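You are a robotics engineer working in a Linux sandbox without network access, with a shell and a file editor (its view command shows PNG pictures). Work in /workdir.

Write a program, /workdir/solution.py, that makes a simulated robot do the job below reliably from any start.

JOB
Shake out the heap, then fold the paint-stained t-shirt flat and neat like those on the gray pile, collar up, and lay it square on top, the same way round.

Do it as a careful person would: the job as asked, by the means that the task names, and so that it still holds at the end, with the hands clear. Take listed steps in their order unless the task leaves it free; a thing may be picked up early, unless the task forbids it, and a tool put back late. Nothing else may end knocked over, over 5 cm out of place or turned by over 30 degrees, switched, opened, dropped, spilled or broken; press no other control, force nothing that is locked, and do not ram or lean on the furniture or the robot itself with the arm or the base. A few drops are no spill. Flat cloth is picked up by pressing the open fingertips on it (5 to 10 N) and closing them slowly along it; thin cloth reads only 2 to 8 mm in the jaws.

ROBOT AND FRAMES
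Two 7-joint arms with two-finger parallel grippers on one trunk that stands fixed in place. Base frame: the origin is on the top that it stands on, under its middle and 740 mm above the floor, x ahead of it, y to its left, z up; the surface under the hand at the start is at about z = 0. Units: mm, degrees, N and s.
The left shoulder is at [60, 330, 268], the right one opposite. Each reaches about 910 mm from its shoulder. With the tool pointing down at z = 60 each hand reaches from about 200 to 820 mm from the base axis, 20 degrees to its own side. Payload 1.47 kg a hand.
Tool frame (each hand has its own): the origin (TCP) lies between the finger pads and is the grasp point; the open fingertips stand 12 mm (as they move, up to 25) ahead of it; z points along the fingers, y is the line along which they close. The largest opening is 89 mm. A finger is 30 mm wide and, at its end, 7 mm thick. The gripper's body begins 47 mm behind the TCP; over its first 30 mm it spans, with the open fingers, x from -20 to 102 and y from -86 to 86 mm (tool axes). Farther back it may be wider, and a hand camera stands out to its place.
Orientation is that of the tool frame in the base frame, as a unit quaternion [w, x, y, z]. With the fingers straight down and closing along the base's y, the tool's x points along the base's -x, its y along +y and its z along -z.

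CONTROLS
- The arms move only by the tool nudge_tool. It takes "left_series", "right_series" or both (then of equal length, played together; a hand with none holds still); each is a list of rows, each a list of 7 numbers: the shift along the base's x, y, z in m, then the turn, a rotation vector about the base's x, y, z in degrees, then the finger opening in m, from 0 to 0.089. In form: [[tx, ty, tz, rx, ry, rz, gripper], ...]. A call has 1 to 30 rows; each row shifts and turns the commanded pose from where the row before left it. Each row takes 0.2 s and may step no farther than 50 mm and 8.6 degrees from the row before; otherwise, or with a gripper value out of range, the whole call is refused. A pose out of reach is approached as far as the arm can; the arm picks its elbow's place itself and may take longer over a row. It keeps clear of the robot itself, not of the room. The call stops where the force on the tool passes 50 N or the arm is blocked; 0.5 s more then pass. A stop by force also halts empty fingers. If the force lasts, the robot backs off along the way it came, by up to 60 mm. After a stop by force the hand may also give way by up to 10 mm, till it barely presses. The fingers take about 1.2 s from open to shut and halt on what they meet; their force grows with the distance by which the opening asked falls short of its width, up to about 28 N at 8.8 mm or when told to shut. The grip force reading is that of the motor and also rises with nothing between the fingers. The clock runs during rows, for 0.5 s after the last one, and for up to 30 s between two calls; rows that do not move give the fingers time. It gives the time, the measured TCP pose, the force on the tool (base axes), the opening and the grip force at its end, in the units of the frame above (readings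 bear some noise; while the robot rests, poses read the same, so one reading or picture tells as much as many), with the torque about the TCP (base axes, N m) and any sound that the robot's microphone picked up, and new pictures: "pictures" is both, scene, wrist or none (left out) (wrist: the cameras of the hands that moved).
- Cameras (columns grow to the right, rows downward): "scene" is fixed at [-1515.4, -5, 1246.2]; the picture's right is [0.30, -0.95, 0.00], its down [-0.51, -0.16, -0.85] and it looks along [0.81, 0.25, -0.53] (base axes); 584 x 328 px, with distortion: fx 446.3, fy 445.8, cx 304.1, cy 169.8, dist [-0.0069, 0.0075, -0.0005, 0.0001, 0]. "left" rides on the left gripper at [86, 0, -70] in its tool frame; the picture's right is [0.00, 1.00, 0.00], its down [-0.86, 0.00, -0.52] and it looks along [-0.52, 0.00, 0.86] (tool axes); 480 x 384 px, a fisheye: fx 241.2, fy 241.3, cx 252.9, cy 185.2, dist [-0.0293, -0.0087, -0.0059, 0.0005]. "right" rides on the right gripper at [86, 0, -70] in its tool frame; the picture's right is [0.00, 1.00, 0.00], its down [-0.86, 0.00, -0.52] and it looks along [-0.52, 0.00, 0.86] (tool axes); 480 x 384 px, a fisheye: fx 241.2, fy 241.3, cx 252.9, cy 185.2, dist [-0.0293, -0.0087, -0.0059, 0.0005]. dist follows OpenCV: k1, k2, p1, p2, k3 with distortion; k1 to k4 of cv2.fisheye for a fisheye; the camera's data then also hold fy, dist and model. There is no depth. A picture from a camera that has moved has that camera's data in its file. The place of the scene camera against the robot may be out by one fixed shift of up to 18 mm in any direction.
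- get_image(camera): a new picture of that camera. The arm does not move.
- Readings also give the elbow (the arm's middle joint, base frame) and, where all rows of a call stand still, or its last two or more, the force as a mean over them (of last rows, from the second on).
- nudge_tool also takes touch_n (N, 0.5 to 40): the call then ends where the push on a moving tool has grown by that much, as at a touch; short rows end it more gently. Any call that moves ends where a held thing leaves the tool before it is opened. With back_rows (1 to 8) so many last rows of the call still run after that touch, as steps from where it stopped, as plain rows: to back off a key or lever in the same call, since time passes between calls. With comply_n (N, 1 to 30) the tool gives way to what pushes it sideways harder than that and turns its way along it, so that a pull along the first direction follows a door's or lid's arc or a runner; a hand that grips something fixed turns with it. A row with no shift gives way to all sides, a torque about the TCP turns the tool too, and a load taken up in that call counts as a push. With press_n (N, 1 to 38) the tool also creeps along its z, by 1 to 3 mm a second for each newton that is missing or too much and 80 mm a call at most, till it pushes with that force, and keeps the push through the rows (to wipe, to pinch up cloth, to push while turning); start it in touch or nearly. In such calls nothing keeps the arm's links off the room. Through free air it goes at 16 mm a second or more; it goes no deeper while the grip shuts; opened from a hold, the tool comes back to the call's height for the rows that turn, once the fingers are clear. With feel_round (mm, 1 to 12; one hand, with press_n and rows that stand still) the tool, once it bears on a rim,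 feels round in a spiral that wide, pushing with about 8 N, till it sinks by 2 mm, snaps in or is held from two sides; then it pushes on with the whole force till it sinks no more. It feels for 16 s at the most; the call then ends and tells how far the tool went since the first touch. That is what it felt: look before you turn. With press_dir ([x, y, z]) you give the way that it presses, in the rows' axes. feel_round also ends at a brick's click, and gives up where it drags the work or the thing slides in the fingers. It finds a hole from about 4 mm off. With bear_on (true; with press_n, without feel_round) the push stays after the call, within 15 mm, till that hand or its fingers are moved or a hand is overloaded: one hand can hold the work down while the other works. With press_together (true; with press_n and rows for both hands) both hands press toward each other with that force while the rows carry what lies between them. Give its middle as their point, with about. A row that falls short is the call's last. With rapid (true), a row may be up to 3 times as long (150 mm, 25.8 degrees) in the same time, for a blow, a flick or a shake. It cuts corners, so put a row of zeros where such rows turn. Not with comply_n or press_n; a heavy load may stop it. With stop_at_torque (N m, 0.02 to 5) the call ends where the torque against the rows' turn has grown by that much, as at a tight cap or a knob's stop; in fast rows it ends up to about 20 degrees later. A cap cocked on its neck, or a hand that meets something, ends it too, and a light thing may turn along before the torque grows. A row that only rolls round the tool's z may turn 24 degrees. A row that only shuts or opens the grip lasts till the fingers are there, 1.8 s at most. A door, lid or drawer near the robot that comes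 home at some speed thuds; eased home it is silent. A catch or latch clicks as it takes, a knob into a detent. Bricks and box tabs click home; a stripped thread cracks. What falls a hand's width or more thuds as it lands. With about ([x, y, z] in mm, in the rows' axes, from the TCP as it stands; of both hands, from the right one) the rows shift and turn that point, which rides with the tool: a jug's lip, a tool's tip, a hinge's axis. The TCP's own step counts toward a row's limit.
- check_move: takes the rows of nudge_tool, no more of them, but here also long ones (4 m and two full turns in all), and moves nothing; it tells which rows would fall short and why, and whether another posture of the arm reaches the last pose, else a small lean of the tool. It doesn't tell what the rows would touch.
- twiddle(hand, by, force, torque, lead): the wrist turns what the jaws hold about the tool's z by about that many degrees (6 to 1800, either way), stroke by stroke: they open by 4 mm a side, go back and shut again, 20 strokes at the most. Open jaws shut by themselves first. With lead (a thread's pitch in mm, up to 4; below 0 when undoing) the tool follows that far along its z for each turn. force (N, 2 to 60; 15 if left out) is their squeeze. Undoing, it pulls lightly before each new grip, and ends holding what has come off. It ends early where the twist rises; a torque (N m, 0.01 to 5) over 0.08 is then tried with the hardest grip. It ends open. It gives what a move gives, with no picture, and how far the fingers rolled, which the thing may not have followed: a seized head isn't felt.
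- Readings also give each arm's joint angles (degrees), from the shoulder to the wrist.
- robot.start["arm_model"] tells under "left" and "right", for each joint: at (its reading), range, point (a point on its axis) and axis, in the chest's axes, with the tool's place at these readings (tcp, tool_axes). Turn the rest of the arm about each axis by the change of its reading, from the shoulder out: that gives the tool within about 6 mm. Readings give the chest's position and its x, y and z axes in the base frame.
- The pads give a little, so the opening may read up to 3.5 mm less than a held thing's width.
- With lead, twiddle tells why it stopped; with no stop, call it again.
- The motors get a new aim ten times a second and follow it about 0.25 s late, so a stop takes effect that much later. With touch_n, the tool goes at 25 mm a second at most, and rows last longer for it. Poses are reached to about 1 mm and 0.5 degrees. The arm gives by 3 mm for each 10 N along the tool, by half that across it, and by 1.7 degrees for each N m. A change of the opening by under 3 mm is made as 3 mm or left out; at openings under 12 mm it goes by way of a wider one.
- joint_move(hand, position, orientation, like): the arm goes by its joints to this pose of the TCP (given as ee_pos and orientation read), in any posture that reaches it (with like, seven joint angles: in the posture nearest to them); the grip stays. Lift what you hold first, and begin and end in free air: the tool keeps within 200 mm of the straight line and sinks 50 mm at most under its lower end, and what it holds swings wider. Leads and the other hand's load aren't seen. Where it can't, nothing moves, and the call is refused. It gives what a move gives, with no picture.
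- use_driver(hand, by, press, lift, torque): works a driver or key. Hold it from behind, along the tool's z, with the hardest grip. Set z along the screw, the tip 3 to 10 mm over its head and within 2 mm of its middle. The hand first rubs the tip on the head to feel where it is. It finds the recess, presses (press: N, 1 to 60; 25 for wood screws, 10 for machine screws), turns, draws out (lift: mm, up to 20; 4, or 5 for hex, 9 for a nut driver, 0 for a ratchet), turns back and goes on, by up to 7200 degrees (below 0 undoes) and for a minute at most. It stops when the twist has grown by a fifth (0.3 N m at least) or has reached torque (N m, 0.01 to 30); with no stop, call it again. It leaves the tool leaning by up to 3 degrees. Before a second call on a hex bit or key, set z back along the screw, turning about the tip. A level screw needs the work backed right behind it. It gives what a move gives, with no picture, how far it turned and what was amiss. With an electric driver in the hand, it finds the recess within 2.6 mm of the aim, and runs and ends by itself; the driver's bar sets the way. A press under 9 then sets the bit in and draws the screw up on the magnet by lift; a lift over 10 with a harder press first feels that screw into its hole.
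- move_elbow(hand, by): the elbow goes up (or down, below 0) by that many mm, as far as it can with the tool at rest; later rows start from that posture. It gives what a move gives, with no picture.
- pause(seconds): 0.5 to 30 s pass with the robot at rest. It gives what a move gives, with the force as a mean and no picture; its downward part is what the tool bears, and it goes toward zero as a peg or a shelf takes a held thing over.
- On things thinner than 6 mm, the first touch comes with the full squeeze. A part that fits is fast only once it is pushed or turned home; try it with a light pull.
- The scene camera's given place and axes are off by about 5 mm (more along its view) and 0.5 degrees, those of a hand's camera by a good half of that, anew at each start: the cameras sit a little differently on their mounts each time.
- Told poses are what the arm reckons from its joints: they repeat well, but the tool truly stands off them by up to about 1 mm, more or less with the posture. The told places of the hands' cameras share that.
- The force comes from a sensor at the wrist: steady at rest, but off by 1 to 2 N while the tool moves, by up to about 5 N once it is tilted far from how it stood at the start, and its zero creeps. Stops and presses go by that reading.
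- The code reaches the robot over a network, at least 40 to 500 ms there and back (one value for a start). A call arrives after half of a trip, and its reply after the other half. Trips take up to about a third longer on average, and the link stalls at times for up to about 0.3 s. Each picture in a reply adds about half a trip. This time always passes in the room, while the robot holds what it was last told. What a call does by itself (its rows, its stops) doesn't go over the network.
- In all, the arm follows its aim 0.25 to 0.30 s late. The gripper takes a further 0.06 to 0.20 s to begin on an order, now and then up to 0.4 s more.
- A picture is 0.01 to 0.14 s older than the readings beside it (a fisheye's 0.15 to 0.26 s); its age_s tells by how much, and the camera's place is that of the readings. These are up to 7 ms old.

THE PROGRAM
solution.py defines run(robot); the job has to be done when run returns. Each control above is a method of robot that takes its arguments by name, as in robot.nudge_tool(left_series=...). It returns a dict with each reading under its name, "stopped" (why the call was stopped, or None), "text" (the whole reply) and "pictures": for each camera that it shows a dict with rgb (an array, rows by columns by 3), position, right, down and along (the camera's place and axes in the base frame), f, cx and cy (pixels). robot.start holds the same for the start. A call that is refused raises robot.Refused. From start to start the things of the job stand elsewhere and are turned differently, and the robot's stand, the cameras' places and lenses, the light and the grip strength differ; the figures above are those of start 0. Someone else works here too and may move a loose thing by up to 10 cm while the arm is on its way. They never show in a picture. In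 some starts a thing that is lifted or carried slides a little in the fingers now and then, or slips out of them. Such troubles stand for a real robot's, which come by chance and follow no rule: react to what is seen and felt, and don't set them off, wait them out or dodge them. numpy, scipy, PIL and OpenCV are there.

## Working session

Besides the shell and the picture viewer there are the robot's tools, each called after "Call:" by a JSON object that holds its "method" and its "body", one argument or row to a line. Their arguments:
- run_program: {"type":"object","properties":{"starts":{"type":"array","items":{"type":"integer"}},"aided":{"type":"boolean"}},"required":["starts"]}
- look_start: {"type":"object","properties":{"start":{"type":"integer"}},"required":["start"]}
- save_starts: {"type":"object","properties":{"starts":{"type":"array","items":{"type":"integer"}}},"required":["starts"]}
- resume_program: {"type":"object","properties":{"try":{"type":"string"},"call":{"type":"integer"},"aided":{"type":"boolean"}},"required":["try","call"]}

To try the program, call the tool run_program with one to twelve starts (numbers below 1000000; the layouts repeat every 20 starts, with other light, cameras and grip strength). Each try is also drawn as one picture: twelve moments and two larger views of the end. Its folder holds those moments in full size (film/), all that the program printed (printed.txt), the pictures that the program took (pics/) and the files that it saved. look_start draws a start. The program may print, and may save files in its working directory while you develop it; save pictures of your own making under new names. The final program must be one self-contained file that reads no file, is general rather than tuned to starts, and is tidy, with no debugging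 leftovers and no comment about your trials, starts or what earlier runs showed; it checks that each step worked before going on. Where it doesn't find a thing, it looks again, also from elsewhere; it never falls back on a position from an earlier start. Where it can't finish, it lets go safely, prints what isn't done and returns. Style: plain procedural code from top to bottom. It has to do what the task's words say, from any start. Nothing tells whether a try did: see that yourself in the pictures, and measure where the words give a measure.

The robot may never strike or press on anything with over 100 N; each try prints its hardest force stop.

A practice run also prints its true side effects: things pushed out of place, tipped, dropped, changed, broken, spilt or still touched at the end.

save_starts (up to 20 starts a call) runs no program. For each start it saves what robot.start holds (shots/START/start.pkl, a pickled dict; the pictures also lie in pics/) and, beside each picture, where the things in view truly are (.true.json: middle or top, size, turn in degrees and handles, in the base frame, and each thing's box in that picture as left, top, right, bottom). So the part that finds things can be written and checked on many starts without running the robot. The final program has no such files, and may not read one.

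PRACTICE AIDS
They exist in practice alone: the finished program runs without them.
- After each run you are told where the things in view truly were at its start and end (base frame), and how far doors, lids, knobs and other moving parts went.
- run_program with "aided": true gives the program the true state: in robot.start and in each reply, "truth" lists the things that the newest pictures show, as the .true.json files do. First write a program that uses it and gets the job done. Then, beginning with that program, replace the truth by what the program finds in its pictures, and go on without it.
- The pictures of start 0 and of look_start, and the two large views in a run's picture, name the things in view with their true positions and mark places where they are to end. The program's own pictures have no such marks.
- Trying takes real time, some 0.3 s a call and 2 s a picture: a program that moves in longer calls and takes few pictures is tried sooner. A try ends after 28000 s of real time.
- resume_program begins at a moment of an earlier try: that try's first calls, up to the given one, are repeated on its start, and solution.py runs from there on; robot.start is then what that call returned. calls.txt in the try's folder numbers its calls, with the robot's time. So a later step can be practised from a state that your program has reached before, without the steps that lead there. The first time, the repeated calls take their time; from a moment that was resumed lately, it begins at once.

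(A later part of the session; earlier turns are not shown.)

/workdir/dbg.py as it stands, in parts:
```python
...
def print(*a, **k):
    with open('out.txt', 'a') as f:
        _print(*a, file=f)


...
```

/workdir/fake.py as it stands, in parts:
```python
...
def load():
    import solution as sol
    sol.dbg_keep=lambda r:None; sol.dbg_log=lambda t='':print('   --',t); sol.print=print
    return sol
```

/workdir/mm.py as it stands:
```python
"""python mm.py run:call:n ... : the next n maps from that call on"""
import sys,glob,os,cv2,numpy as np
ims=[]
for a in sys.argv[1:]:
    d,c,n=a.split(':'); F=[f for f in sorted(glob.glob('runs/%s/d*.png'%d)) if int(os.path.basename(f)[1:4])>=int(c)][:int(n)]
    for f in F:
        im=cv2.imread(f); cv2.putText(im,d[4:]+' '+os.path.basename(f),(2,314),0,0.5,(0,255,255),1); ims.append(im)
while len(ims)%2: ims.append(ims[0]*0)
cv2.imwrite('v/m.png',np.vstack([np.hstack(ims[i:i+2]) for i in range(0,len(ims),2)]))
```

```bash
cd /workdir; cat pv6.py | head -40; cat > t20.py <<'E'
import re,glob,sys,json,numpy as np
def unit(d): return np.array([np.cos(np.radians(d)),np.sin(np.radians(d))])
for f in sorted(glob.glob('runs/02[5-7]_start*/out.txt')):
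    d=f[:-8]; L=[json.loads(l) for l in open(d+'/log.jsonl')]
    txt=open(f).read()
    for m in re.finditer(r'done #(\d+)',txt):
        c=int(m.group(1)); pre=txt[:m.start()]
        w=list(re.finditer(r'waist #(\d+)',pre))[-1]; w=int(w.group(1))
        st=list(re.finditer(r'strip \[(.*?)\] (\[.*?\]) (\[.*?\]) (\S+)',pre))[-1]
        near,far=np.array(eval(st.group(2).replace('nan','np.nan'))),np.array(eval(st.group(3).replace('nan','np.nan')))
        def tr(r,name):
            for t in r.get('truth',[]):
                if name in t['name'] and r['shots']: return t
        T=[tr(r,'paint') for r in L[:w] if tr(r,'paint')][-1]
        l,r_=np.array(L[w]['left_ee_pos'][:2]),np.array(L[w]['right_ee_pos'][:2])
        mid=(l+r_)/2; ux=(r_-l)/np.linalg.norm(r_-l); vx=np.array([-ux[1],ux[0]])
        P=lambda p:np.round([(np.array(p[:2])-mid)@ux,(np.array(p[:2])-mid)@vx]).astype(int).tolist()
        A=[tr(r,'paint') for r in L[c:] if tr(r,'paint')]
        if not A: continue
        A=A[0]; pile=[t for r in L for t in r.get('truth',[]) if 'paint' not in t['name'] and 'corners' in t or 'pile' in t['name']]
        dn=list(re.finditer(r'down #(\d+)',pre))[-1]; dn=int(dn.group(1))
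        l2,r2=np.array(L[dn]['left_ee_pos'][:2]),np.array(L[dn]['right_ee_pos'][:2])
        m2=(l2+r2)/2; u2=(r2-l2)/np.linalg.norm(r2-l2); v2=np.array([-u2[1],u2[0]])
        Q=lambda p:np.round([(np.array(p[:2])-m2)@u2,(np.array(p[:2])-m2)@v2]).astype(int).tolist()
        sh=re.findall(r'short (\S+)',pre)
        print(d[5:],'w',L[w]['left_gripper_width'],L[w]['right_gripper_width'],'|',L[dn]['left_gripper_width'],L[dn]['right_gripper_width'],'short',sh[-1:] ,'axis',round(np.degrees(np.arctan2(v2[1],v2[0]))))
        print('    strip own',[P(p) for p in T['own_corners']+[T['neck']]],'corn',[P(p) for p in T['corners']])
        print('    final own',[Q(p) for p in A['own_corners']+[A['neck']]],'corn',[Q(p) for p in A['corners']], re.findall(r'collar (\S+)',txt[m.start():])[:1])
E
python t20.py
```

```text
"""python pv6.py RUN... : the first n outcome pictures of each run in the pile's own frame, with the true box."""
import sys, glob, json, os, numpy as np, cv2, vis, solution as sol
def rect(f, box, z):
    p=vis.load(f); A,B=np.meshgrid(np.arange(220,-220,-1.5),np.arange(195,-195,-1.5),indexing='ij')
    P=box[:2]+A[...,None]*sol.unit(box[2])+B[...,None]*sol.unit(box[2]+90)
    u,v,_=sol.project(p,np.dstack([P,np.full_like(A,z)]))
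    im=cv2.remap(p['rgb'],u.astype(np.float32),v.astype(np.float32),cv2.INTER_CUBIC).astype(np.float32)
    g=np.median(im[110:200,90:170].reshape(-1,3),0); im=np.clip((im/g-1)*260+165,0,255).astype(np.uint8)
    for m,c in ((0,(255,255,0)),(25,(255,0,0))):
        cv2.rectangle(im,(int((195-143-m)/1.5),int((220-186-m)/1.5)),(int((195+143+m)/1.5),int((220+186+m)/1.5)),c,1)
    return im
rows=[]
for d in sys.argv[1:]:
    st=int(d.split('start')[-1].split('_')[0])
    T=json.load(open('shots/%d/pics/000_scene.true.json'%(st%20)))['things']; t=max((t for t in T if 'folded' in t['name']),key=lambda t:t['centre'][2])
    box=np.array([*t['centre'][:2],t['yaw']-90])
    log=[json.loads(l) for l in open(d+'/log.jsonl')]
    files=sorted(f for f in glob.glob(d+'/pics/*.png') if not os.path.basename(f).startswith('000_') and 'scene' not in f)
    ent=[e for e in log if e['call']>0 and e['shots'] and e['shots']!=['scene']]
    if len(files)>len(ent)+1: files=files[len(files)-len(ent):]
    fm={e['call']:(f,e) for f,e in zip(files,ent)}; ims=[]
    for g in sorted(glob.glob(d+'/d*_end.png'))[:6]:
        c=int(os.path.basename(g)[1:4]); f,e=fm[c]
        im=rect(f,box,60); cv2.putText(im,'%d #%d'%(st,c),(4,14),0,0.5,(255,255,0),1); ims.append(im)
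        for x in e.get('truth',[]):
            if 'paint' in x['name']: print(st,c,'corners',np.round(sol.in_pattern(box,np.array(x['corners'])[:,:2])).astype(int).tolist(),'top',x['top_z'],'own',np.round(sol.in_pattern(box,np.array(x['own_corners']+[x['neck']])[:,:2])).astype(int).tolist(),[ (np.array(y['centre'][:2])-t['centre'][:2]).tolist() for y in e['truth'] if 'folded' in y['name']][:1])
    while len(ims)<6: ims.append(ims[0]*0)
    rows.append(np.hstack(ims))
for k in range(0,len(rows),4): vis.save('v/m%s.png'%(k//4 or ''),np.vstack(rows[k:k+4]))
025_start64 w 7.6 7.3 | 7.3 6.4 short ['0.0'] axis -6
    strip own [[48, 307], [-9, 323], [87, -226], [-115, -208], [-21, -346]] corn [[100, -347], [160, 307], [-93, 336], [-141, -332]]
    final own [[38, -239], [-55, -276], [35, -222], [19, -199], [-11, -306]] corn [[117, -305], [117, 26], [-128, 17], [-146, -287]] []
025_start65 w 7.7 7.2 | 7.2 7.2 short ['0.0'] axis 0
    strip own [[61, 315], [-30, 309], [112, -228], [-67, -191], [2, -347]] corn [[116, -339], [130, 318], [-133, 311], [-112, -340]]
    final own [[94, -253], [-104, -275], [30, -246], [33, -209], [14, -313]] corn [[-103, -315], [134, -291], [107, 42], [-134, 16]] []
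025_start70 w 8.0 7.2 | 7.2 6.5 short ['62.0'] axis 12
    strip own [[23, 316], [-47, 310], [112, -226], [-85, -203], [27, -346]] corn [[132, -334], [112, 330], [-144, 313], [-104, -337]]
    final own [[62, -215], [-99, -184], [-41, -219], [4, -159], [7, -252]] corn [[-161, -245], [119, -225], [79, 89], [-168, 71]] []
025_start75 w 6.8 7.2 | 6.4 6.0 short ['28.0'] axis 7
    strip own [[60, 319], [-26, 316], [112, -224], [-68, -174], [12, -340]] corn [[124, -329], [124, 328], [-133, 316], [-109, -329]]
    final own [[34, -209], [-67, -211], [35, -210], [-9, -161], [-18, -280]] corn [[-133, -275], [95, -274], [112, 49], [-141, 37]] []
025_start77 w 6.5 7.5 | 6.5 6.8 short ['0.0'] axis -13
    strip own [[27, 285], [-34, 316], [109, -222], [-79, -217], [11, -346]] corn [[132, -335], [112, 318], [-129, 315], [-100, -348]]
    final own [[107, -252], [-74, -252], [-4, -255], [-3, -242], [19, -316]] corn [[156, -291], [111, 33], [-133, 12], [-140, -289]] []
026_start82 w 7.2 6.8 | 6.8 6.5 short ['0.0'] axis 4
    strip own [[39, 305], [-40, 301], [91, -245], [-96, -215], [25, -350]] corn [[128, -341], [131, 312], [-125, 304], [-115, -353]]
    final own [[79, -245], [-32, -233], [-4, -252], [-9, -243], [-5, -333]] corn [[-129, -316], [132, -318], [116, 33], [-126, 10]] ['-30.0']
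026_start83 w 7.1 6.7 | 6.3 6.3 short ['38.0'] axis 16
    strip own [[63, 317], [-7, 310], [84, -239], [-73, -173], [2, -344]] corn [[108, -330], [144, 322], [-109, 328], [-130, -334]]
    final own [[63, -202], [-70, -227], [0, -208], [12, -186], [-11, -277]] corn [[-142, -269], [122, -249], [97, 68], [-152, 53]] ['-28.0']
026_start88 w 7.4 7.0 | 6.6 6.6 short ['0.0'] axis -19
    strip own [[54, 302], [-8, 317], [83, -234], [-104, -215], [-12, -351]] corn [[105, -358], [158, 302], [-98, 325], [-133, -332]]
    final own [[43, -250], [-123, -241], [13, -242], [-1, -238], [-32, -317]] corn [[119, -312], [126, 15], [-129, 18], [-158, -291]] ['-30.0']
026_start90 w 8.0 7.1 | 7.1 6.5 short ['74.0'] axis 11
    strip own [[81, 302], [18, 312], [82, -241], [-100, -197], [-25, -347]] corn [[93, -351], [157, 305], [-99, 328], [-147, -332]]
    final own [[51, -175], [-59, -163], [-47, -184], [-38, -166], [-67, -249]] corn [[-196, -217], [80, -235], [73, 96], [-177, 86]] ['-60.0']
026_start91 w 6.7 7.2 | 6.5 6.5 short ['0.0'] axis -11
    strip own [[105, 308], [-13, 310], [84, -238], [-75, -194], [-24, -346]] corn [[99, -344], [159, 306], [-107, 321], [-147, -328]]
    final own [[97, -244], [-62, -269], [-3, -246], [1, -202], [-15, -306]] corn [[114, -297], [114, 22], [-134, 16], [-150, -295]] ['-34.0']
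026_start95 w 9.2 7.6 | 7.6 7.1 short ['38.0'] axis 7
    strip own [[70, 308], [7, 318], [79, -230], [-91, -194], [-19, -342]] corn [[96, -344], [160, 314], [-100, 337], [-138, -325]]
    final own [[46, -198], [-73, -208], [-12, -189], [-1, -175], [-45, -271]] corn [[-160, -255], [81, -267], [94, 63], [-158, 55]] ['-60.0']
026_start99 w 8.0 7.2 | 7.2 6.0 short ['0.0'] axis 3
    strip own [[51, 299], [5, 295], [85, -255], [-96, -211], [-15, -362]] corn [[92, -363], [141, 305], [-110, 312], [-136, -352]]
    final own [[67, -227], [-46, -240], [3, -272], [4, -238], [-11, -339]] corn [[-153, -317], [119, -318], [113, 30], [-121, 21]] ['-34.0']
027_start102 w 7.5 7.1 | 7.1 6.5 short ['0.0'] axis 5
    strip own [[44, 296], [-53, 299], [102, -237], [-61, -220], [5, -352]] corn [[116, -342], [133, 306], [-132, 304], [-112, -361]]
    final own [[74, -237], [-123, -253], [10, -252], [26, -238], [-13, -333]] corn [[-152, -309], [125, -309], [118, 35], [-128, 23]] ['-28.0']
027_start103 w 6.0 7.7 | 5.6 6.5 short ['26.0'] axis 16
    strip own [[82, 290], [-55, 306], [114, -219], [-40, -204], [-15, -356]] corn [[116, -347], [135, 296], [-132, 308], [-120, -353]]
    final own [[110, -204], [-129, -213], [5, -234], [20, -216], [-25, -298]] corn [[-159, -269], [106, -281], [120, 49], [-140, 44]] ['-46.0']
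027_start107 w 7.7 6.7 | 7.2 6.5 short ['30.0'] axis 14
    strip own [[32, 319], [-46, 300], [102, -239], [-82, -212], [36, -356]] corn [[143, -341], [118, 325], [-150, 299], [-104, -357]]
    final own [[54, -221], [-77, -203], [-31, -226], [6, -202], [15, -292]] corn [[-136, -289], [136, -275], [105, 56], [-152, 43]] ['8.0']
027_start109 w 7.2 7.9 | 6.7 6.7 short ['12.0'] axis -1
    strip own [[-2, 304], [-60, 307], [94, -230], [-90, -214], [19, -352]] corn [[127, -339], [116, 318], [-143, 310], [-115, -354]]
    final own [[82, -253], [-92, -255], [25, -223], [24, -210], [19, -305]] corn [[-151, -295], [123, -286], [107, 46], [-136, 29]] ['4.0']
027_start110 w 8.1 8.1 | 6.7 6.4 short ['64.0'] axis 12
    strip own [[29, 304], [-43, 302], [109, -234], [-73, -222], [22, -359]] corn [[139, -347], [123, 315], [-144, 303], [-100, -361]]
    final own [[66, -207], [-97, -175], [-60, -206], [-7, -175], [10, -264]] corn [[-145, -261], [140, -237], [84, 91], [-168, 78]] ['22.0']
027_start113 w 6.4 8.4 | 5.2 7.2 short ['0.0'] axis 10
    strip own [[12, 291], [-52, 276], [79, -265], [-96, -230], [42, -368]] corn [[143, -363], [118, 298], [-137, 279], [-115, -373]]
    final own [[79, -218], [-52, -232], [0, -268], [31, -232], [53, -335]] corn [[-138, -325], [161, -297], [116, 43], [-132, 15]] ['34.0']
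```

```bash
cd /workdir; cat > t20.py <<'E'
import re,glob,sys,json,numpy as np
def unit(d): return np.array([np.cos(np.radians(d)),np.sin(np.radians(d))])
rows=[]
for f in sorted(glob.glob('runs/02[5-9]_start*/out.txt')):
    d=f[:-8]; L=[json.loads(l) for l in open(d+'/log.jsonl')]
    txt=open(f).read()
    s0=int(d.split('start')[-1]); TT=json.load(open('shots/%d/pics/000_scene.true.json'%(s0%20)))['things']; t0=max((t for t in TT if 'folded' in t['name']),key=lambda t:t['centre'][2])
    for m in re.finditer(r'done #(\d+)',txt):
        c=int(m.group(1)); pre=txt[:m.start()]
        w=list(re.finditer(r'waist #(\d+)',pre))[-1]; w=int(w.group(1))
        def tr(r,name):
            for t in r.get('truth',[]):
                if name in t['name'] and r['shots']: return t
        T=[tr(r,'paint') for r in L[:w] if tr(r,'paint')][-1]
        l,r_=np.array(L[w]['pose']['left'][:2]),np.array(L[w]['pose']['right'][:2])
        mid=(l+r_)/2; ux=(r_-l)/np.linalg.norm(r_-l); vx=np.array([-ux[1],ux[0]])
        P=lambda p:np.array([(np.array(p[:2])-mid)@ux,(np.array(p[:2])-mid)@vx])
        A=[tr(r,'paint') for r in L[c:] if tr(r,'paint')]
        if not A: continue
        A=A[0]
        dn=list(re.finditer(r'down #(\d+)',pre))[-1]; dn=int(dn.group(1))
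        l2,r2=np.array(L[dn]['pose']['left'][:2]),np.array(L[dn]['pose']['right'][:2])
        m2=(l2+r2)/2; u2=(r2-l2)/np.linalg.norm(r2-l2); v2=np.array([-u2[1],u2[0]])
        Q=lambda p:np.array([(np.array(p[:2])-m2)@u2,(np.array(p[:2])-m2)@v2])
        sh=re.findall(r'short (\S+)',pre)
        C=np.array([P(p) for p in T['corners']]); top=C[C[:,1]<0]; hem=C[C[:,1]>0]
        F=np.array([Q(p) for p in A['corners']]); ft=F[F[:,1]<-100]; ff=F[F[:,1]>-100]
        ax=np.degrees(np.arctan2(v2[1],v2[0]))
        pc=Q(t0['centre'])
        print(d[5:],'w %.1f %.1f'%(L[w]['left_gripper_width'],L[w]['right_gripper_width']),'short %3s'%sh[-1][:-2],'axerr %4.1f pile u %3.0f'%(ax-t0['yaw']+90,pc[0]),'| strip neck %3.0f top %3.0f wid %3.0f hem %3.0f wid %3.0f'%(P(T['neck'])[0],top[:,0].mean(),np.ptp(top[:,0]),hem[:,0].mean(),np.ptp(hem[:,0])),'| final neck %3.0f top %3.0f wid %3.0f fold %3.0f wid %3.0f'%(Q(A['neck'])[0],ft[:,0].mean(),np.ptp(ft[:,0]),ff[:,0].mean(),np.ptp(ff[:,0])), re.findall(r'collar (\S+)',txt[m.start():])[:1], 'lean',np.round(L[dn]['pose']['right'][4:6]))
E
python t20.py
```

```text
025_start64 w 7.6 7.3 short   0 axerr  0.1 pile u  -1 | strip neck   2 top   2 wid 242 hem  -1 wid 254 | final neck -23 top -26 wid 262 fold   1 wid 246 [] lean [28. 30.]
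025_start65 w 7.7 7.2 short   0 axerr  0.5 pile u  -0 | strip neck -10 top  -9 wid 228 hem   2 wid 263 | final neck   0 top   3 wid 238 fold  -3 wid 242 [] lean [30. 45.]
025_start70 w 8.0 7.2 short  62 axerr  0.5 pile u -19 | strip neck  11 top  -2 wid 236 hem  -7 wid 257 | final neck  -9 top -35 wid 280 fold -31 wid 247 [] lean [30. 45.]
025_start75 w 6.8 7.2 short  28 axerr -0.7 pile u  -3 | strip neck  -1 top  -5 wid 233 hem   1 wid 257 | final neck -32 top -32 wid 227 fold  -3 wid 253 [] lean [30. 45.]
025_start77 w 6.5 7.5 short   0 axerr  0.3 pile u   0 | strip neck  -3 top   2 wid 232 hem  -0 wid 241 | final neck  16 top   6 wid 296 fold  -0 wid 244 [] lean [30. 45.]
026_start82 w 7.2 6.8 short   0 axerr -0.6 pile u  -5 | strip neck  21 top   2 wid 243 hem  -1 wid 256 | final neck -21 top -13 wid 260 fold  -0 wid 243 ['-30.0'] lean [18. 18.]
026_start83 w 7.1 6.7 short  38 axerr  1.3 pile u  -8 | strip neck  17 top   3 wid 238 hem  -9 wid 253 | final neck -32 top -29 wid 265 fold -15 wid 249 ['-28.0'] lean [30. 45.]
026_start88 w 7.4 7.0 short   0 axerr  0.6 pile u  -1 | strip neck   4 top   2 wid 239 hem   2 wid 256 | final neck -30 top -17 wid 276 fold   6 wid 254 ['-30.0'] lean [18. 30.]
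026_start90 w 8.0 7.1 short  74 axerr  0.6 pile u -21 | strip neck  -4 top  -7 wid 241 hem  -1 wid 257 | final neck -85 top -73 wid 274 fold -37 wid 249 ['-60.0'] lean [30. 45.]
026_start91 w 6.7 7.2 short   0 axerr  1.5 pile u   3 | strip neck  -7 top  -7 wid 246 hem  -2 wid 267 | final neck -20 top -22 wid 264 fold   1 wid 248 ['-34.0'] lean [30. 45.]
026_start95 w 9.2 7.6 short  38 axerr  0.3 pile u  -6 | strip neck   0 top  -2 wid 235 hem  -0 wid 261 | final neck -63 top -56 wid 239 fold -21 wid 252 ['-60.0'] lean [30. 45.]
026_start99 w 8.0 7.2 short   0 axerr -2.7 pile u  -4 | strip neck   5 top  -2 wid 228 hem -12 wid 251 | final neck -25 top -29 wid 272 fold   2 wid 234 ['-34.0'] lean [20. 22.]
027_start102 w 7.5 7.1 short   0 axerr -1.0 pile u   1 | strip neck  -2 top  -4 wid 228 hem  -2 wid 264 | final neck -22 top -21 wid 276 fold  -0 wid 246 ['-28.0'] lean [18. 18.]
027_start103 w 6.0 7.7 short  26 axerr  1.3 pile u -15 | strip neck -22 top  -9 wid 236 hem   1 wid 267 | final neck -45 top -44 wid 264 fold  -0 wid 259 ['-46.0'] lean [30. 45.]
027_start107 w 7.7 6.7 short  30 axerr -0.0 pile u -16 | strip neck  19 top   2 wid 248 hem  -6 wid 269 | final neck  -2 top -15 wid 272 fold -14 wid 257 ['8.0'] lean [30. 45.]
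027_start109 w 7.2 7.9 short  12 axerr -0.6 pile u  -6 | strip neck   5 top  -8 wid 242 hem  -6 wid 259 | final neck   3 top -29 wid 274 fold  -5 wid 243 ['4.0'] lean [38. 40.]
027_start110 w 8.1 8.1 short  64 axerr  0.7 pile u -36 | strip neck   3 top   1 wid 240 hem  -1 wid 268 | final neck  -6 top -17 wid 287 fold -29 wid 251 ['22.0'] lean [30. 45.]
027_start113 w 6.4 8.4 short   0 axerr -0.6 pile u  -9 | strip neck  29 top   1 wid 259 hem  -6 wid 255 | final neck  34 top  -6 wid 300 fold  -3 wid 250 ['34.0'] lean [28. 30.]
```

```bash
cd /workdir; python sm.py runs/027_start109 | cut -c1-420 | head -12; for f in runs/02[4-7]_start*/out.txt; do grep -B4 "held thing left\|slipped out" $f | grep "shut #" | tail -2 | sed "s|^|$f |" | cut -c1-170; done; echo; grep -h "shut #" runs/02[4-7]_start*/out.txt | grep -o "w=[0-9.]*" | cut -c3- | awk '$1<3.2' | sort -n | uniq -c | tr '\n' ' '; cat f3.py; cat f5.py; cat fall.sh
```

```text
===== runs/027_start109
p#12@17:l35.5 p#16@28:l26.9 
 !!A step failed: stopped in row 12 (left hand): the force on the tool passed its limit at 50 N (the readings are
 p#32@59:l34.8 p#36@70:l31.7 p#40@95:l27.1 
 !!A step failed: stopped in row 4 (left hand): the held thing left the tool; the commanded pose is now the measu
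 p#54@112:l27.6 p#58@128:l25.2 p#62@140:l4.3 p#69@162:r4.1 D384 p#79@187:r4.1 D472 p#88@207:l5.3 G628(1.6) rb0/0 Tt0(far402) p#101@238:r5.3 D610 p#109@260:l4.3 G721(1.8) rb39/40 Tl0(far562) p#122@285:l4.1 G529(1.7) HELD [ 304. -416. 90.] 2624.0 7012.0 rb98/140 
  FLAT [ 315. -419. 94.] 12528.0 stains 744.0  hem top 61.0 629 72.0 p#138@321:l5.3/r4.1 G622(1.7) rb98/173 
  FLAT [ 369. -389. 101.] 52.0 stains 0.0  hem top 13.0 654 0.0 p#159@356:l4.1/r4.1 G639(1.9) rb96/428 
  FLAT [ 381. -405. 99.] 0.0 stains 1060.0  hem top -1.0 655 11.0 p#174@388:l6.0/r4.1 G633(1.9) 
  STRIP [ 454. -424. 93.] [-127, -127, -130, -130, -131, -130, -129, -128, -126, -125, -126, -123, -123, -120, -119] [132, nan, 131, 132, 131, 130, 128, 129, 130, 131, 132, 134, 137, 138, 139] 258 [6, 7, 8, 11, 12] [676, 675, 676, 677, 682] 2436 p#190@420:l7.2/r7.9 short 12.0 
   collar 4.0 -10.0 0.66 over [22. 10.] rb1/193 
   ACCEPTED
runs/025_start78/out.txt    shut #15 t=28.6 wall=709 | l [314, 78, -1] w=25.3 ff=20 F=[2.7, 4.6, 19.4] | r [500, -350, 620] w=89.0 ff=0 F=[0.1, 0.0, -0.1]
runs/025_start78/out.txt    shut #19 t=52.9 wall=1431 | l [332, 78, -2] w=27.2 ff=21 F=[1.5, -0.6, 7.0] | r [500, -350, 620] w=89.0 ff=0 F=[0.2, 0.2, -0.2]
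runs/026_start89/out.txt    shut #16 t=27.7 wall=533 | l [320, 68, -1] w=33.7 ff=13 F=[1.4, 2.9, 16.5] | r [500, -350, 620] w=88.7 ff=0 F=[0.3, -0.1, 0.1]
runs/026_start89/out.txt    shut #20 t=51.4 wall=1090 | l [342, 58, -2] w=29.5 ff=12 F=[1.4, -0.1, 8.4] | r [500, -350, 620] w=88.7 ff=0 F=[0.4, -0.2, 0.1]
runs/027_start100/out.txt    shut #101 t=187.7 wall=2755 | l [380, 460, 490] w=88.4 ff=0 F=[-0.2, 0.0, -0.3] | r [392, 194, 0] w=0.0 ff=21 F=[1.2, -0.7, 4.6]
runs/027_start100/out.txt    shut #105 t=197.7 wall=2873 | l [380, 460, 490] w=88.4 ff=0 F=[-0.1, 0.1, -0.1] | r [392, 182, -1] w=1.2 ff=28 F=[1.6, 0.2, 5.7]
runs/027_start106/out.txt    shut #205 t=409.7 wall=5948 | l [444, -124, 0] w=5.6 ff=5 F=[-0.9, -1.4, 7.1] | r [500, -350, 620] w=88.7 ff=0 F=[0.4, -0.3, 0.1]
runs/027_start109/out.txt    shut #36 t=70.3 wall=1138 | l [334, 82, -1] w=31.7 ff=16 F=[0.1, 0.9, 21.2] | r [500, -350, 620] w=88.8 ff=0 F=[0.7, 0.0, -1.0]
runs/027_start109/out.txt    shut #40 t=95.2 wall=1725 | l [354, 82, -2] w=27.1 ff=17 F=[1.3, 0.7, 13.1] | r [500, -350, 620] w=88.8 ff=0 F=[0.7, 0.0, -0.8]

      3 0.0       1 1.2       1 1.5       3 1.9       2 2.0       3 2.3       2 2.4      10 2.7       9 2.8       7 2.9       3 3.0       8 3.1 import fake, numpy as np, sys, json
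sol=fake.load(); S=sol.S; st=int(sys.argv[1])
F=fake.Fake(sol,st)
T=json.load(open('shots/%d/pics/000_scene.true.json'%st))['things']; t=max((t for t in T if 'folded' in t['name']),key=lambda t:t['centre'][2])
sol.begin(F); a=t['yaw']-90
sol.dry_setup(dict(ribs=[100]*9),[*(t['centre'][:2]+12*sol.unit(a)),a,353,283])
F.say=False; sol.dbg_log=lambda t='':None
sol.print=lambda *a,**k: print(*a) if 'TIGHT' in str(a[0]) or 'short' in str(a[0]) or 'joint' in str(a) else None
sol.move({h: sol.stand_at(sol.STAND[h]) for h in sol.HANDS})
F.say=True if len(sys.argv)>2 else 2
F.taut=645; fit=sol.fold_sides()
print('square',sol.stack(fit))
sol.holds=lambda h:h=='left'; sol.take_off_pile(); sol.put_down(); sol.move({'left': sol.stand_at((400, 330, 490)), 'right': sol.stand_at((400, -100, 490))})
import fake, numpy as np, sys, json
sol=fake.load(); S=sol.S; st=int(sys.argv[1])
F=fake.Fake(sol,st)
T=json.load(open('shots/%d/pics/000_scene.true.json'%st))['things']; t=max((t for t in T if 'folded' in t['name']),key=lambda t:t['centre'][2])
sol.begin(F)
R=[(650,400,None),(650,600,3),(380,666,15),(320,520,None),(700,450,45),(480,620,130),(650,560,100),(480,666,90),(720,560,45),(500,666,90)]
sol.dry_setup(dict(tips=[(360,60),(440,130),(470,20), (600,45),(450,140), (590,-280), (470,100), (520,-200),(460,90), (450,-140),(620,-80),(560,-20),(620,100),(470,120),(560,-130)],ribs=[r[2] for r in R]),[*t['centre'][:2],t['yaw']-90,366,286])
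sol.move({'left': sol.stand_at((400,330,490)), 'right': sol.stand_at((400, -100, 490))})
F.say=True if len(sys.argv)>2 else 2
sol.dbg_log=lambda t='':None
k=[-1]; n=[0]
def fe(v):
    n[0]+=1
    return R[k[0]][1] if k[0]>=0 and n[0]<8 else 600
sol.far_end=fe
sp=sol.spread_and_shake
def sp2(): k[0]+=1; F.taut=R[k[0]][0]-8; sp(); n[0]=0
sol.spread_and_shake=sp2
to=sol.tip_of
sol.lies_open=lambda v:k[0]==9
do=sol.draw_out
def do2(): do(); return 500
sol.draw_out=do2
if st%2: 
    sol.find_shirt=lambda: sol.polygon([(200,150),(400,150),(400,300),(200,300)])
else:
    sol.find_shirt=lambda: sol.polygon([(200,-150),(400,-150),(400,-300),(200,-300)])
sol.print=lambda *a,**k: print(*a) if 'swivel' not in str(a[0]) else None
sol.shake_out()
print('T',F.t)
# sh fall.sh script starts... : runs the fake on these piles
f=$1; shift; sh b.sh dry.py
export OMP_NUM_THREADS=1 OPENBLAS_NUM_THREADS=1
echo "$@" | tr ' ' '\n' | xargs -P 2 -I{} sh -c "timeout 200 python $f {} > tmp/f_{}.txt 2>&1"
for s in "$@"; do echo == $s; tail -30 tmp/f_$s.txt | cut -c1-170; done
```

```bash
cd /workdir; head -32 runs/027_start109/out.txt | cut -c1-200; python mm.py 027_start109:0:8; head -14 runs/026_start89/out.txt | cut -c1-200; head -14 runs/025_start78/out.txt | cut -c1-200; for f in runs/02[4-7]_start*/out.txt; do echo -n "$(echo $f | cut -c6-17): "; grep -m3 "shut #" $f | grep -o "l \[[^]]*\] w=[0-9.]*" | sed 's/l //' | tr '\n' ' '; echo; done
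```

```text
   truth #0 [[211, 180, 2], [236, 44, 1], [124, 89, 2], [268, 134, 1], [275, -94, 2]] open 0.13 top 131.0 down
   swivel right -16 [ 6. 35.] joint j1 2
pile [460. 460.   3. 371. 284.]
   unwind right [-39.9 -29.6  50.1  87.2  20.5  99.4  14.4]
[  4.6 -15.6  26.   88.3   0.8  95.5  30.8]
   shut #12 t=17.4 wall=176 | l [324, 58, 0] w=35.5 ff=15 F=[-0.8, -0.4, 10.1] | r [500, -350, 620] w=88.8 ff=0 F=[0.5, 0.2, -0.9]
   truth #14 [[208, 183, 2], [236, 48, 1], [120, 82, 3], [277, 138, 1], [275, -100, 2]] open 0.14 top 103.0 down
   shut #16 t=28.4 wall=416 | l [322, 66, -1] w=26.9 ff=16 F=[-0.2, 1.7, 20.5] | r [500, -350, 620] w=88.8 ff=0 F=[0.4, 0.1, -0.9]
   truth #18 [[208, 184, 2], [236, 48, 1], [119, 77, 3], [277, 138, 1], [279, -101, 2]] open 0.14 top 100.0 down
   OFF #19 t=42.1 wall=741 | l [340, 68, -2] w=34.3 ff=1 F=[0.3, -0.3, 4.6] | r [500, -350, 620] w=88.8 ff=0 F=[0.8, 0.2, -1.0]
['stops so far: 1, the hardest at 50 N', 'stopped in row 12 (left hand): the force on the tool passed its limit at 50 N (the readings are from after the stop); the commanded pose is now the measured o
A step failed: stopped in row 12 (left hand): the force on the tool passed its limit at 50 N (the readings are from after the stop); the commanded pose is now the measured one
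   truth #20 [[206, 185, 2], [239, 50, 1], [118, 70, 3], [282, 143, 1], [289, -98, 2]] open 0.14 top 96.0 down
pile [460. 459.   3. 371. 283.]
   shut #32 t=59.9 wall=929 | l [344, 70, 0] w=34.8 ff=13 F=[1.2, 0.9, 9.2] | r [500, -350, 620] w=88.8 ff=0 F=[0.7, 0.1, -1.0]
   truth #34 [[202, 186, 3], [244, 52, 1], [119, 58, 3], [289, 152, 1], [305, -95, 2]] open 0.15 top 98.0 down
   shut #36 t=70.3 wall=1138 | l [334, 82, -1] w=31.7 ff=16 F=[0.1, 0.9, 21.2] | r [500, -350, 620] w=88.8 ff=0 F=[0.7, 0.0, -1.0]
   truth #38 [[200, 187, 4], [242, 52, 1], [119, 56, 3], [287, 154, 1], [311, -94, 3]] open 0.15 top 95.0 down
   shut #40 t=95.2 wall=1725 | l [354, 82, -2] w=27.1 ff=17 F=[1.3, 0.7, 13.1] | r [500, -350, 620] w=88.8 ff=0 F=[0.7, 0.0, -0.8]
   OFF #41 t=96.6 wall=1751 | l [425, 150, 820] w=0.0 ff=18 F=[0.3, 0.0, 0.0] | r [500, -350, 620] w=88.8 ff=0 F=[0.8, 0.1, -0.9]
['stops so far: 1, the hardest at 50 N', 'stopped in row 4 (left hand): the held thing left the tool; the commanded pose is now the measured one']
A step failed: stopped in row 4 (left hand): the held thing left the tool; the commanded pose is now the measured one
   truth #42 [[199, 187, 4], [247, 54, 1], [121, 51, 3], [297, 157, 1], [327, -85, 3]] open 0.15 top 96.0 down
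pile [460. 459.   3. 371. 283.]
   shut #54 t=112.8 wall=1890 | l [360, 92, 0] w=27.6 ff=17 F=[-1.8, 0.1, 13.2] | r [500, -350, 620] w=88.8 ff=0 F=[0.4, 0.1, -1.0]
   truth #56 [[197, 187, 5], [253, 57, 1], [129, 33, 3], [307, 165, 1], [351, -75, 2]] open 0.15 top 92.0 down
   shut #58 t=128.4 wall=2230 | l [360, 96, -1] w=25.2 ff=16 F=[-0.7, 0.2, 14.6] | r [500, -350, 620] w=88.8 ff=0 F=[0.5, 0.0, -0.9]
   truth #60 [[196, 187, 5], [255, 56, 1], [133, 27, 3], [312, 171, 1], [358, -74, 2]] open 0.16 top 91.0 down
   shut #62 t=140.1 wall=2438 | l [382, 106, -2] w=4.3 ff=15 F=[0.3, -0.2, 14.6] | r [500, -350, 620] w=88.8 ff=0 F=[0.5, 0.1, -1.0]
   truth #67 [[365, 121, 17], [468, 149, 2], [455, 29, 1], [463, -281, 34], [463, -229, 2]] open 0.3 top 70.0 down
   shut #69 t=162.0 wall=2689 | l [380, 460, 490] w=88.8 ff=0 F=[0.2, -0.5, 0.3] | r [474, 192, 0] w=4.1 ff=22 F=[1.0, -0.9, 4.7]
   unwind left [-19.5 -26.5  -4.   99.3   2.9  96.  -22.8]
   truth #0 [[211, 180, 2], [236, 43, 1], [124, 89, 2], [269, 134, 1], [275, -94, 2]] open 0.13 top 131.0 down
   swivel right -18 [ 7. 35.] joint j1 0
pile [458. 459.   4. 369. 281.]
   unwind right [-39.2 -28.9  50.   87.3  20.   99.1  14.9]
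[  5.2 -15.4  25.9  88.2   0.4  95.5  31. ]
   shut #12 t=17.6 wall=224 | l [324, 62, 0] w=36.0 ff=13 F=[-0.5, 0.8, 11.8] | r [500, -350, 620] w=88.7 ff=0 F=[0.3, 0.2, 0.0]
   truth #14 [[208, 183, 2], [235, 48, 1], [121, 83, 3], [275, 137, 1], [275, -99, 2]] open 0.14 top 104.0 down
   shut #16 t=27.7 wall=533 | l [320, 68, -1] w=33.7 ff=13 F=[1.4, 2.9, 16.5] | r [500, -350, 620] w=88.7 ff=0 F=[0.3, -0.1, 0.1]
   truth #18 [[208, 184, 2], [235, 47, 1], [119, 76, 3], [275, 136, 1], [278, -103, 2]] open 0.14 top 100.0 down
   shut #20 t=51.4 wall=1090 | l [342, 58, -2] w=29.5 ff=12 F=[1.4, -0.1, 8.4] | r [500, -350, 620] w=88.7 ff=0 F=[0.4, -0.2, 0.1]
   OFF #21 t=52.8 wall=1129 | l [425, 150, 820] w=0.0 ff=16 F=[-0.2, -0.4, -0.1] | r [500, -350, 620] w=88.7 ff=0 F=[0.3, -0.1, 0.3]
['stopped in row 4 (left hand): the held thing left the tool; the commanded pose is now the measured one']
A step failed: stopped in row 4 (left hand): the held thing left the tool; the commanded pose is now the measured one
   truth #22 [[205, 185, 2], [240, 50, 1], [118, 67, 3], [295, 137, 1], [293, -97, 3]] open 0.15 top 99.0 down
   truth #0 [[178, 172, 2], [235, 45, 1], [115, 61, 2], [245, 140, 1], [306, -79, 2]] open 0.13 top 131.0 down
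pile [450. 475.   2. 354. 280.]
   swivel right -8 [-0. 37.] joint j1 0 err 1.0
   shut #11 t=17.1 wall=283 | l [320, 76, 0] w=35.8 ff=20 F=[0.6, 0.8, 8.2] | r [500, -350, 620] w=89.0 ff=0 F=[0.1, 0.2, 0.0]
   truth #13 [[175, 173, 2], [233, 49, 1], [113, 56, 3], [248, 146, 1], [305, -87, 2]] open 0.14 top 102.0 down
   shut #15 t=28.6 wall=709 | l [314, 78, -1] w=25.3 ff=20 F=[2.7, 4.6, 19.4] | r [500, -350, 620] w=89.0 ff=0 F=[0.1, 0.0, -0.1]
   truth #17 [[174, 174, 2], [232, 47, 1], [113, 55, 3], [251, 145, 1], [304, -93, 2]] open 0.14 top 97.0 down
   shut #19 t=52.9 wall=1431 | l [332, 78, -2] w=27.2 ff=21 F=[1.5, -0.6, 7.0] | r [500, -350, 620] w=89.0 ff=0 F=[0.2, 0.2, -0.2]
   OFF #20 t=54.6 wall=1490 | l [425, 150, 820] w=0.0 ff=22 F=[0.2, -0.1, -0.3] | r [500, -350, 620] w=89.0 ff=0 F=[0.2, 0.2, -0.2]
['stopped in row 5 (left hand): the held thing left the tool; the commanded pose is now the measured one']
A step failed: stopped in row 5 (left hand): the held thing left the tool; the commanded pose is now the measured one
   truth #21 [[171, 175, 2], [234, 50, 1], [113, 51, 3], [249, 150, 1], [312, -88, 2]] open 0.14 top 98.0 down
pile [450. 473.   1. 354. 282.]
   shut #33 t=73.1 wall=1707 | l [324, 80, 0] w=35.8 ff=20 F=[1.2, 2.4, 9.2] | r [500, -350, 620] w=89.0 ff=0 F=[0.3, 0.2, 0.0]
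024_start40/: [332, 20, 0] w=21.2 [380, 460, 490] w=88.8 [380, 460, 490] w=88.8 
024_start42/: [338, -8, 0] w=9.6 [380, 460, 490] w=88.3 [338, 120, 0] w=4.5 
024_start44/: [346, 4, 0] w=9.8 [380, 460, 490] w=88.9 [542, 34, 0] w=4.7 
024_start46/: [332, 42, 0] w=11.3 [380, 460, 490] w=88.5 [400, 18, 0] w=5.5 
024_start50/: [344, 72, 0] w=8.7 [380, 460, 490] w=88.8 [484, 104, 0] w=5.5 
024_start53/: [352, 16, 0] w=4.3 [380, 460, 490] w=88.9 [380, 460, 490] w=88.9 
024_start56/: [326, 58, 0] w=32.4 [322, 68, -1] w=8.6 [380, 460, 490] w=88.9 
024_start59/: [336, 90, 0] w=12.7 [380, 460, 490] w=88.3 [454, 102, 0] w=3.7 
025_start62/: [342, -10, 0] w=7.6 [380, 460, 490] w=88.9 [466, 144, 0] w=4.2 
025_start64/: [350, 10, 0] w=8.1 [380, 460, 490] w=88.8 [290, 80, 0] w=5.9 
025_start65/: [328, -24, 0] w=8.9 [380, 460, 490] w=88.3 [366, 140, 0] w=6.0 
025_start66/: [332, 38, 0] w=9.5 [380, 460, 490] w=88.8 [454, 96, 0] w=6.4 
025_start67/: [332, 34, 0] w=12.0 [380, 460, 490] w=88.5 [388, 102, 0] w=7.2 
025_start70/: [344, 70, 0] w=10.0 [380, 460, 490] w=88.8 [368, 138, 0] w=4.5 
025_start73/: [348, 22, 0] w=4.8 [380, 460, 490] w=89.0 [380, 460, 490] w=89.0 
025_start74/: [322, -30, 0] w=8.7 [380, 460, 490] w=88.7 [516, 74, 0] w=4.7 
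025_start75/: [336, 72, 0] w=8.4 [380, 460, 490] w=88.8 [380, 104, 0] w=4.4 
025_start76/: [324, 56, 0] w=31.2 [320, 58, -1] w=8.2 [380, 460, 490] w=88.9 
025_start77/: [328, 68, 0] w=4.1 [380, 460, 490] w=88.7 [432, 28, 0] w=4.8 
025_start78/: [320, 76, 0] w=35.8 [314, 78, -1] w=25.3 [332, 78, -2] w=27.2 
026_start80/: [320, 26, 0] w=7.6 [380, 460, 490] w=88.9 [428, 62, 0] w=4.6 
026_start81/: [334, 50, 0] w=8.0 [380, 460, 490] w=88.8 [318, 94, 0] w=4.8 
026_start82/: [342, -8, 0] w=7.6 [380, 460, 490] w=88.9 [440, 148, 0] w=6.5 
026_start83/: [360, 50, 0] w=5.7 [380, 460, 490] w=88.8 [424, 154, 0] w=4.0 
026_start88/: [352, 20, 0] w=8.2 [380, 460, 490] w=88.9 [388, 116, 0] w=3.9 
026_start89/: [324, 62, 0] w=36.0 [320, 68, -1] w=33.7 [342, 58, -2] w=29.5 
026_start90/: [342, 72, 0] w=10.9 [380, 460, 490] w=88.7 [446, 144, 0] w=4.4 
026_start91/: [356, 38, 0] w=4.8 [380, 460, 490] w=88.8 [450, 14, 0] w=4.3 
026_start92/: [330, 32, 0] w=5.9 [380, 460, 490] w=88.4 [442, 118, 0] w=5.6 
026_start93/: [352, 22, 0] w=4.8 [380, 460, 490] w=88.8 [380, 460, 490] w=88.8 
026_start95/: [328, 72, 0] w=9.9 [380, 460, 490] w=88.8 [338, 118, 0] w=4.1 
026_start99/: [338, 74, 0] w=10.8 [380, 460, 490] w=88.8 [432, 148, 0] w=4.0 
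027_start100: [324, 22, 0] w=7.6 [380, 460, 490] w=88.8 [306, 106, 0] w=6.8 
027_start101: [338, 54, 0] w=8.1 [380, 460, 490] w=88.8 [404, 100, 0] w=6.5 
027_start102: [338, -4, 0] w=8.8 [380, 460, 490] w=88.7 [446, 150, 0] w=4.1 
027_start103: [354, 44, 0] w=7.7 [380, 460, 490] w=88.7 [532, 60, 0] w=5.6 
027_start106: [330, 44, 0] w=11.6 [380, 460, 490] w=88.7 [454, 100, 0] w=4.8 
027_start107: [334, 38, 0] w=9.6 [380, 460, 490] w=88.8 [408, 46, 0] w=5.3 
027_start109: [324, 58, 0] w=35.5 [322, 66, -1] w=26.9 [344, 70, 0] w=34.8 
027_start110: [346, 66, 0] w=9.6 [380, 460, 490] w=88.7 [436, 146, 0] w=4.9 
027_start112: [326, 30, 0] w=22.4 [326, 26, -1] w=7.3 [380, 460, 490] w=88.9 
027_start113: [352, 14, 0] w=4.8 [380, 460, 490] w=88.8 [380, 460, 490] w=88.8 
027_start115: [332, 60, 0] w=8.1 [380, 460, 490] w=88.8 [380, 460, 490] w=88.8 
027_start117: [332, 68, 0] w=5.2 [380, 460, 490] w=88.4 [406, 84, 0] w=4.0 
```

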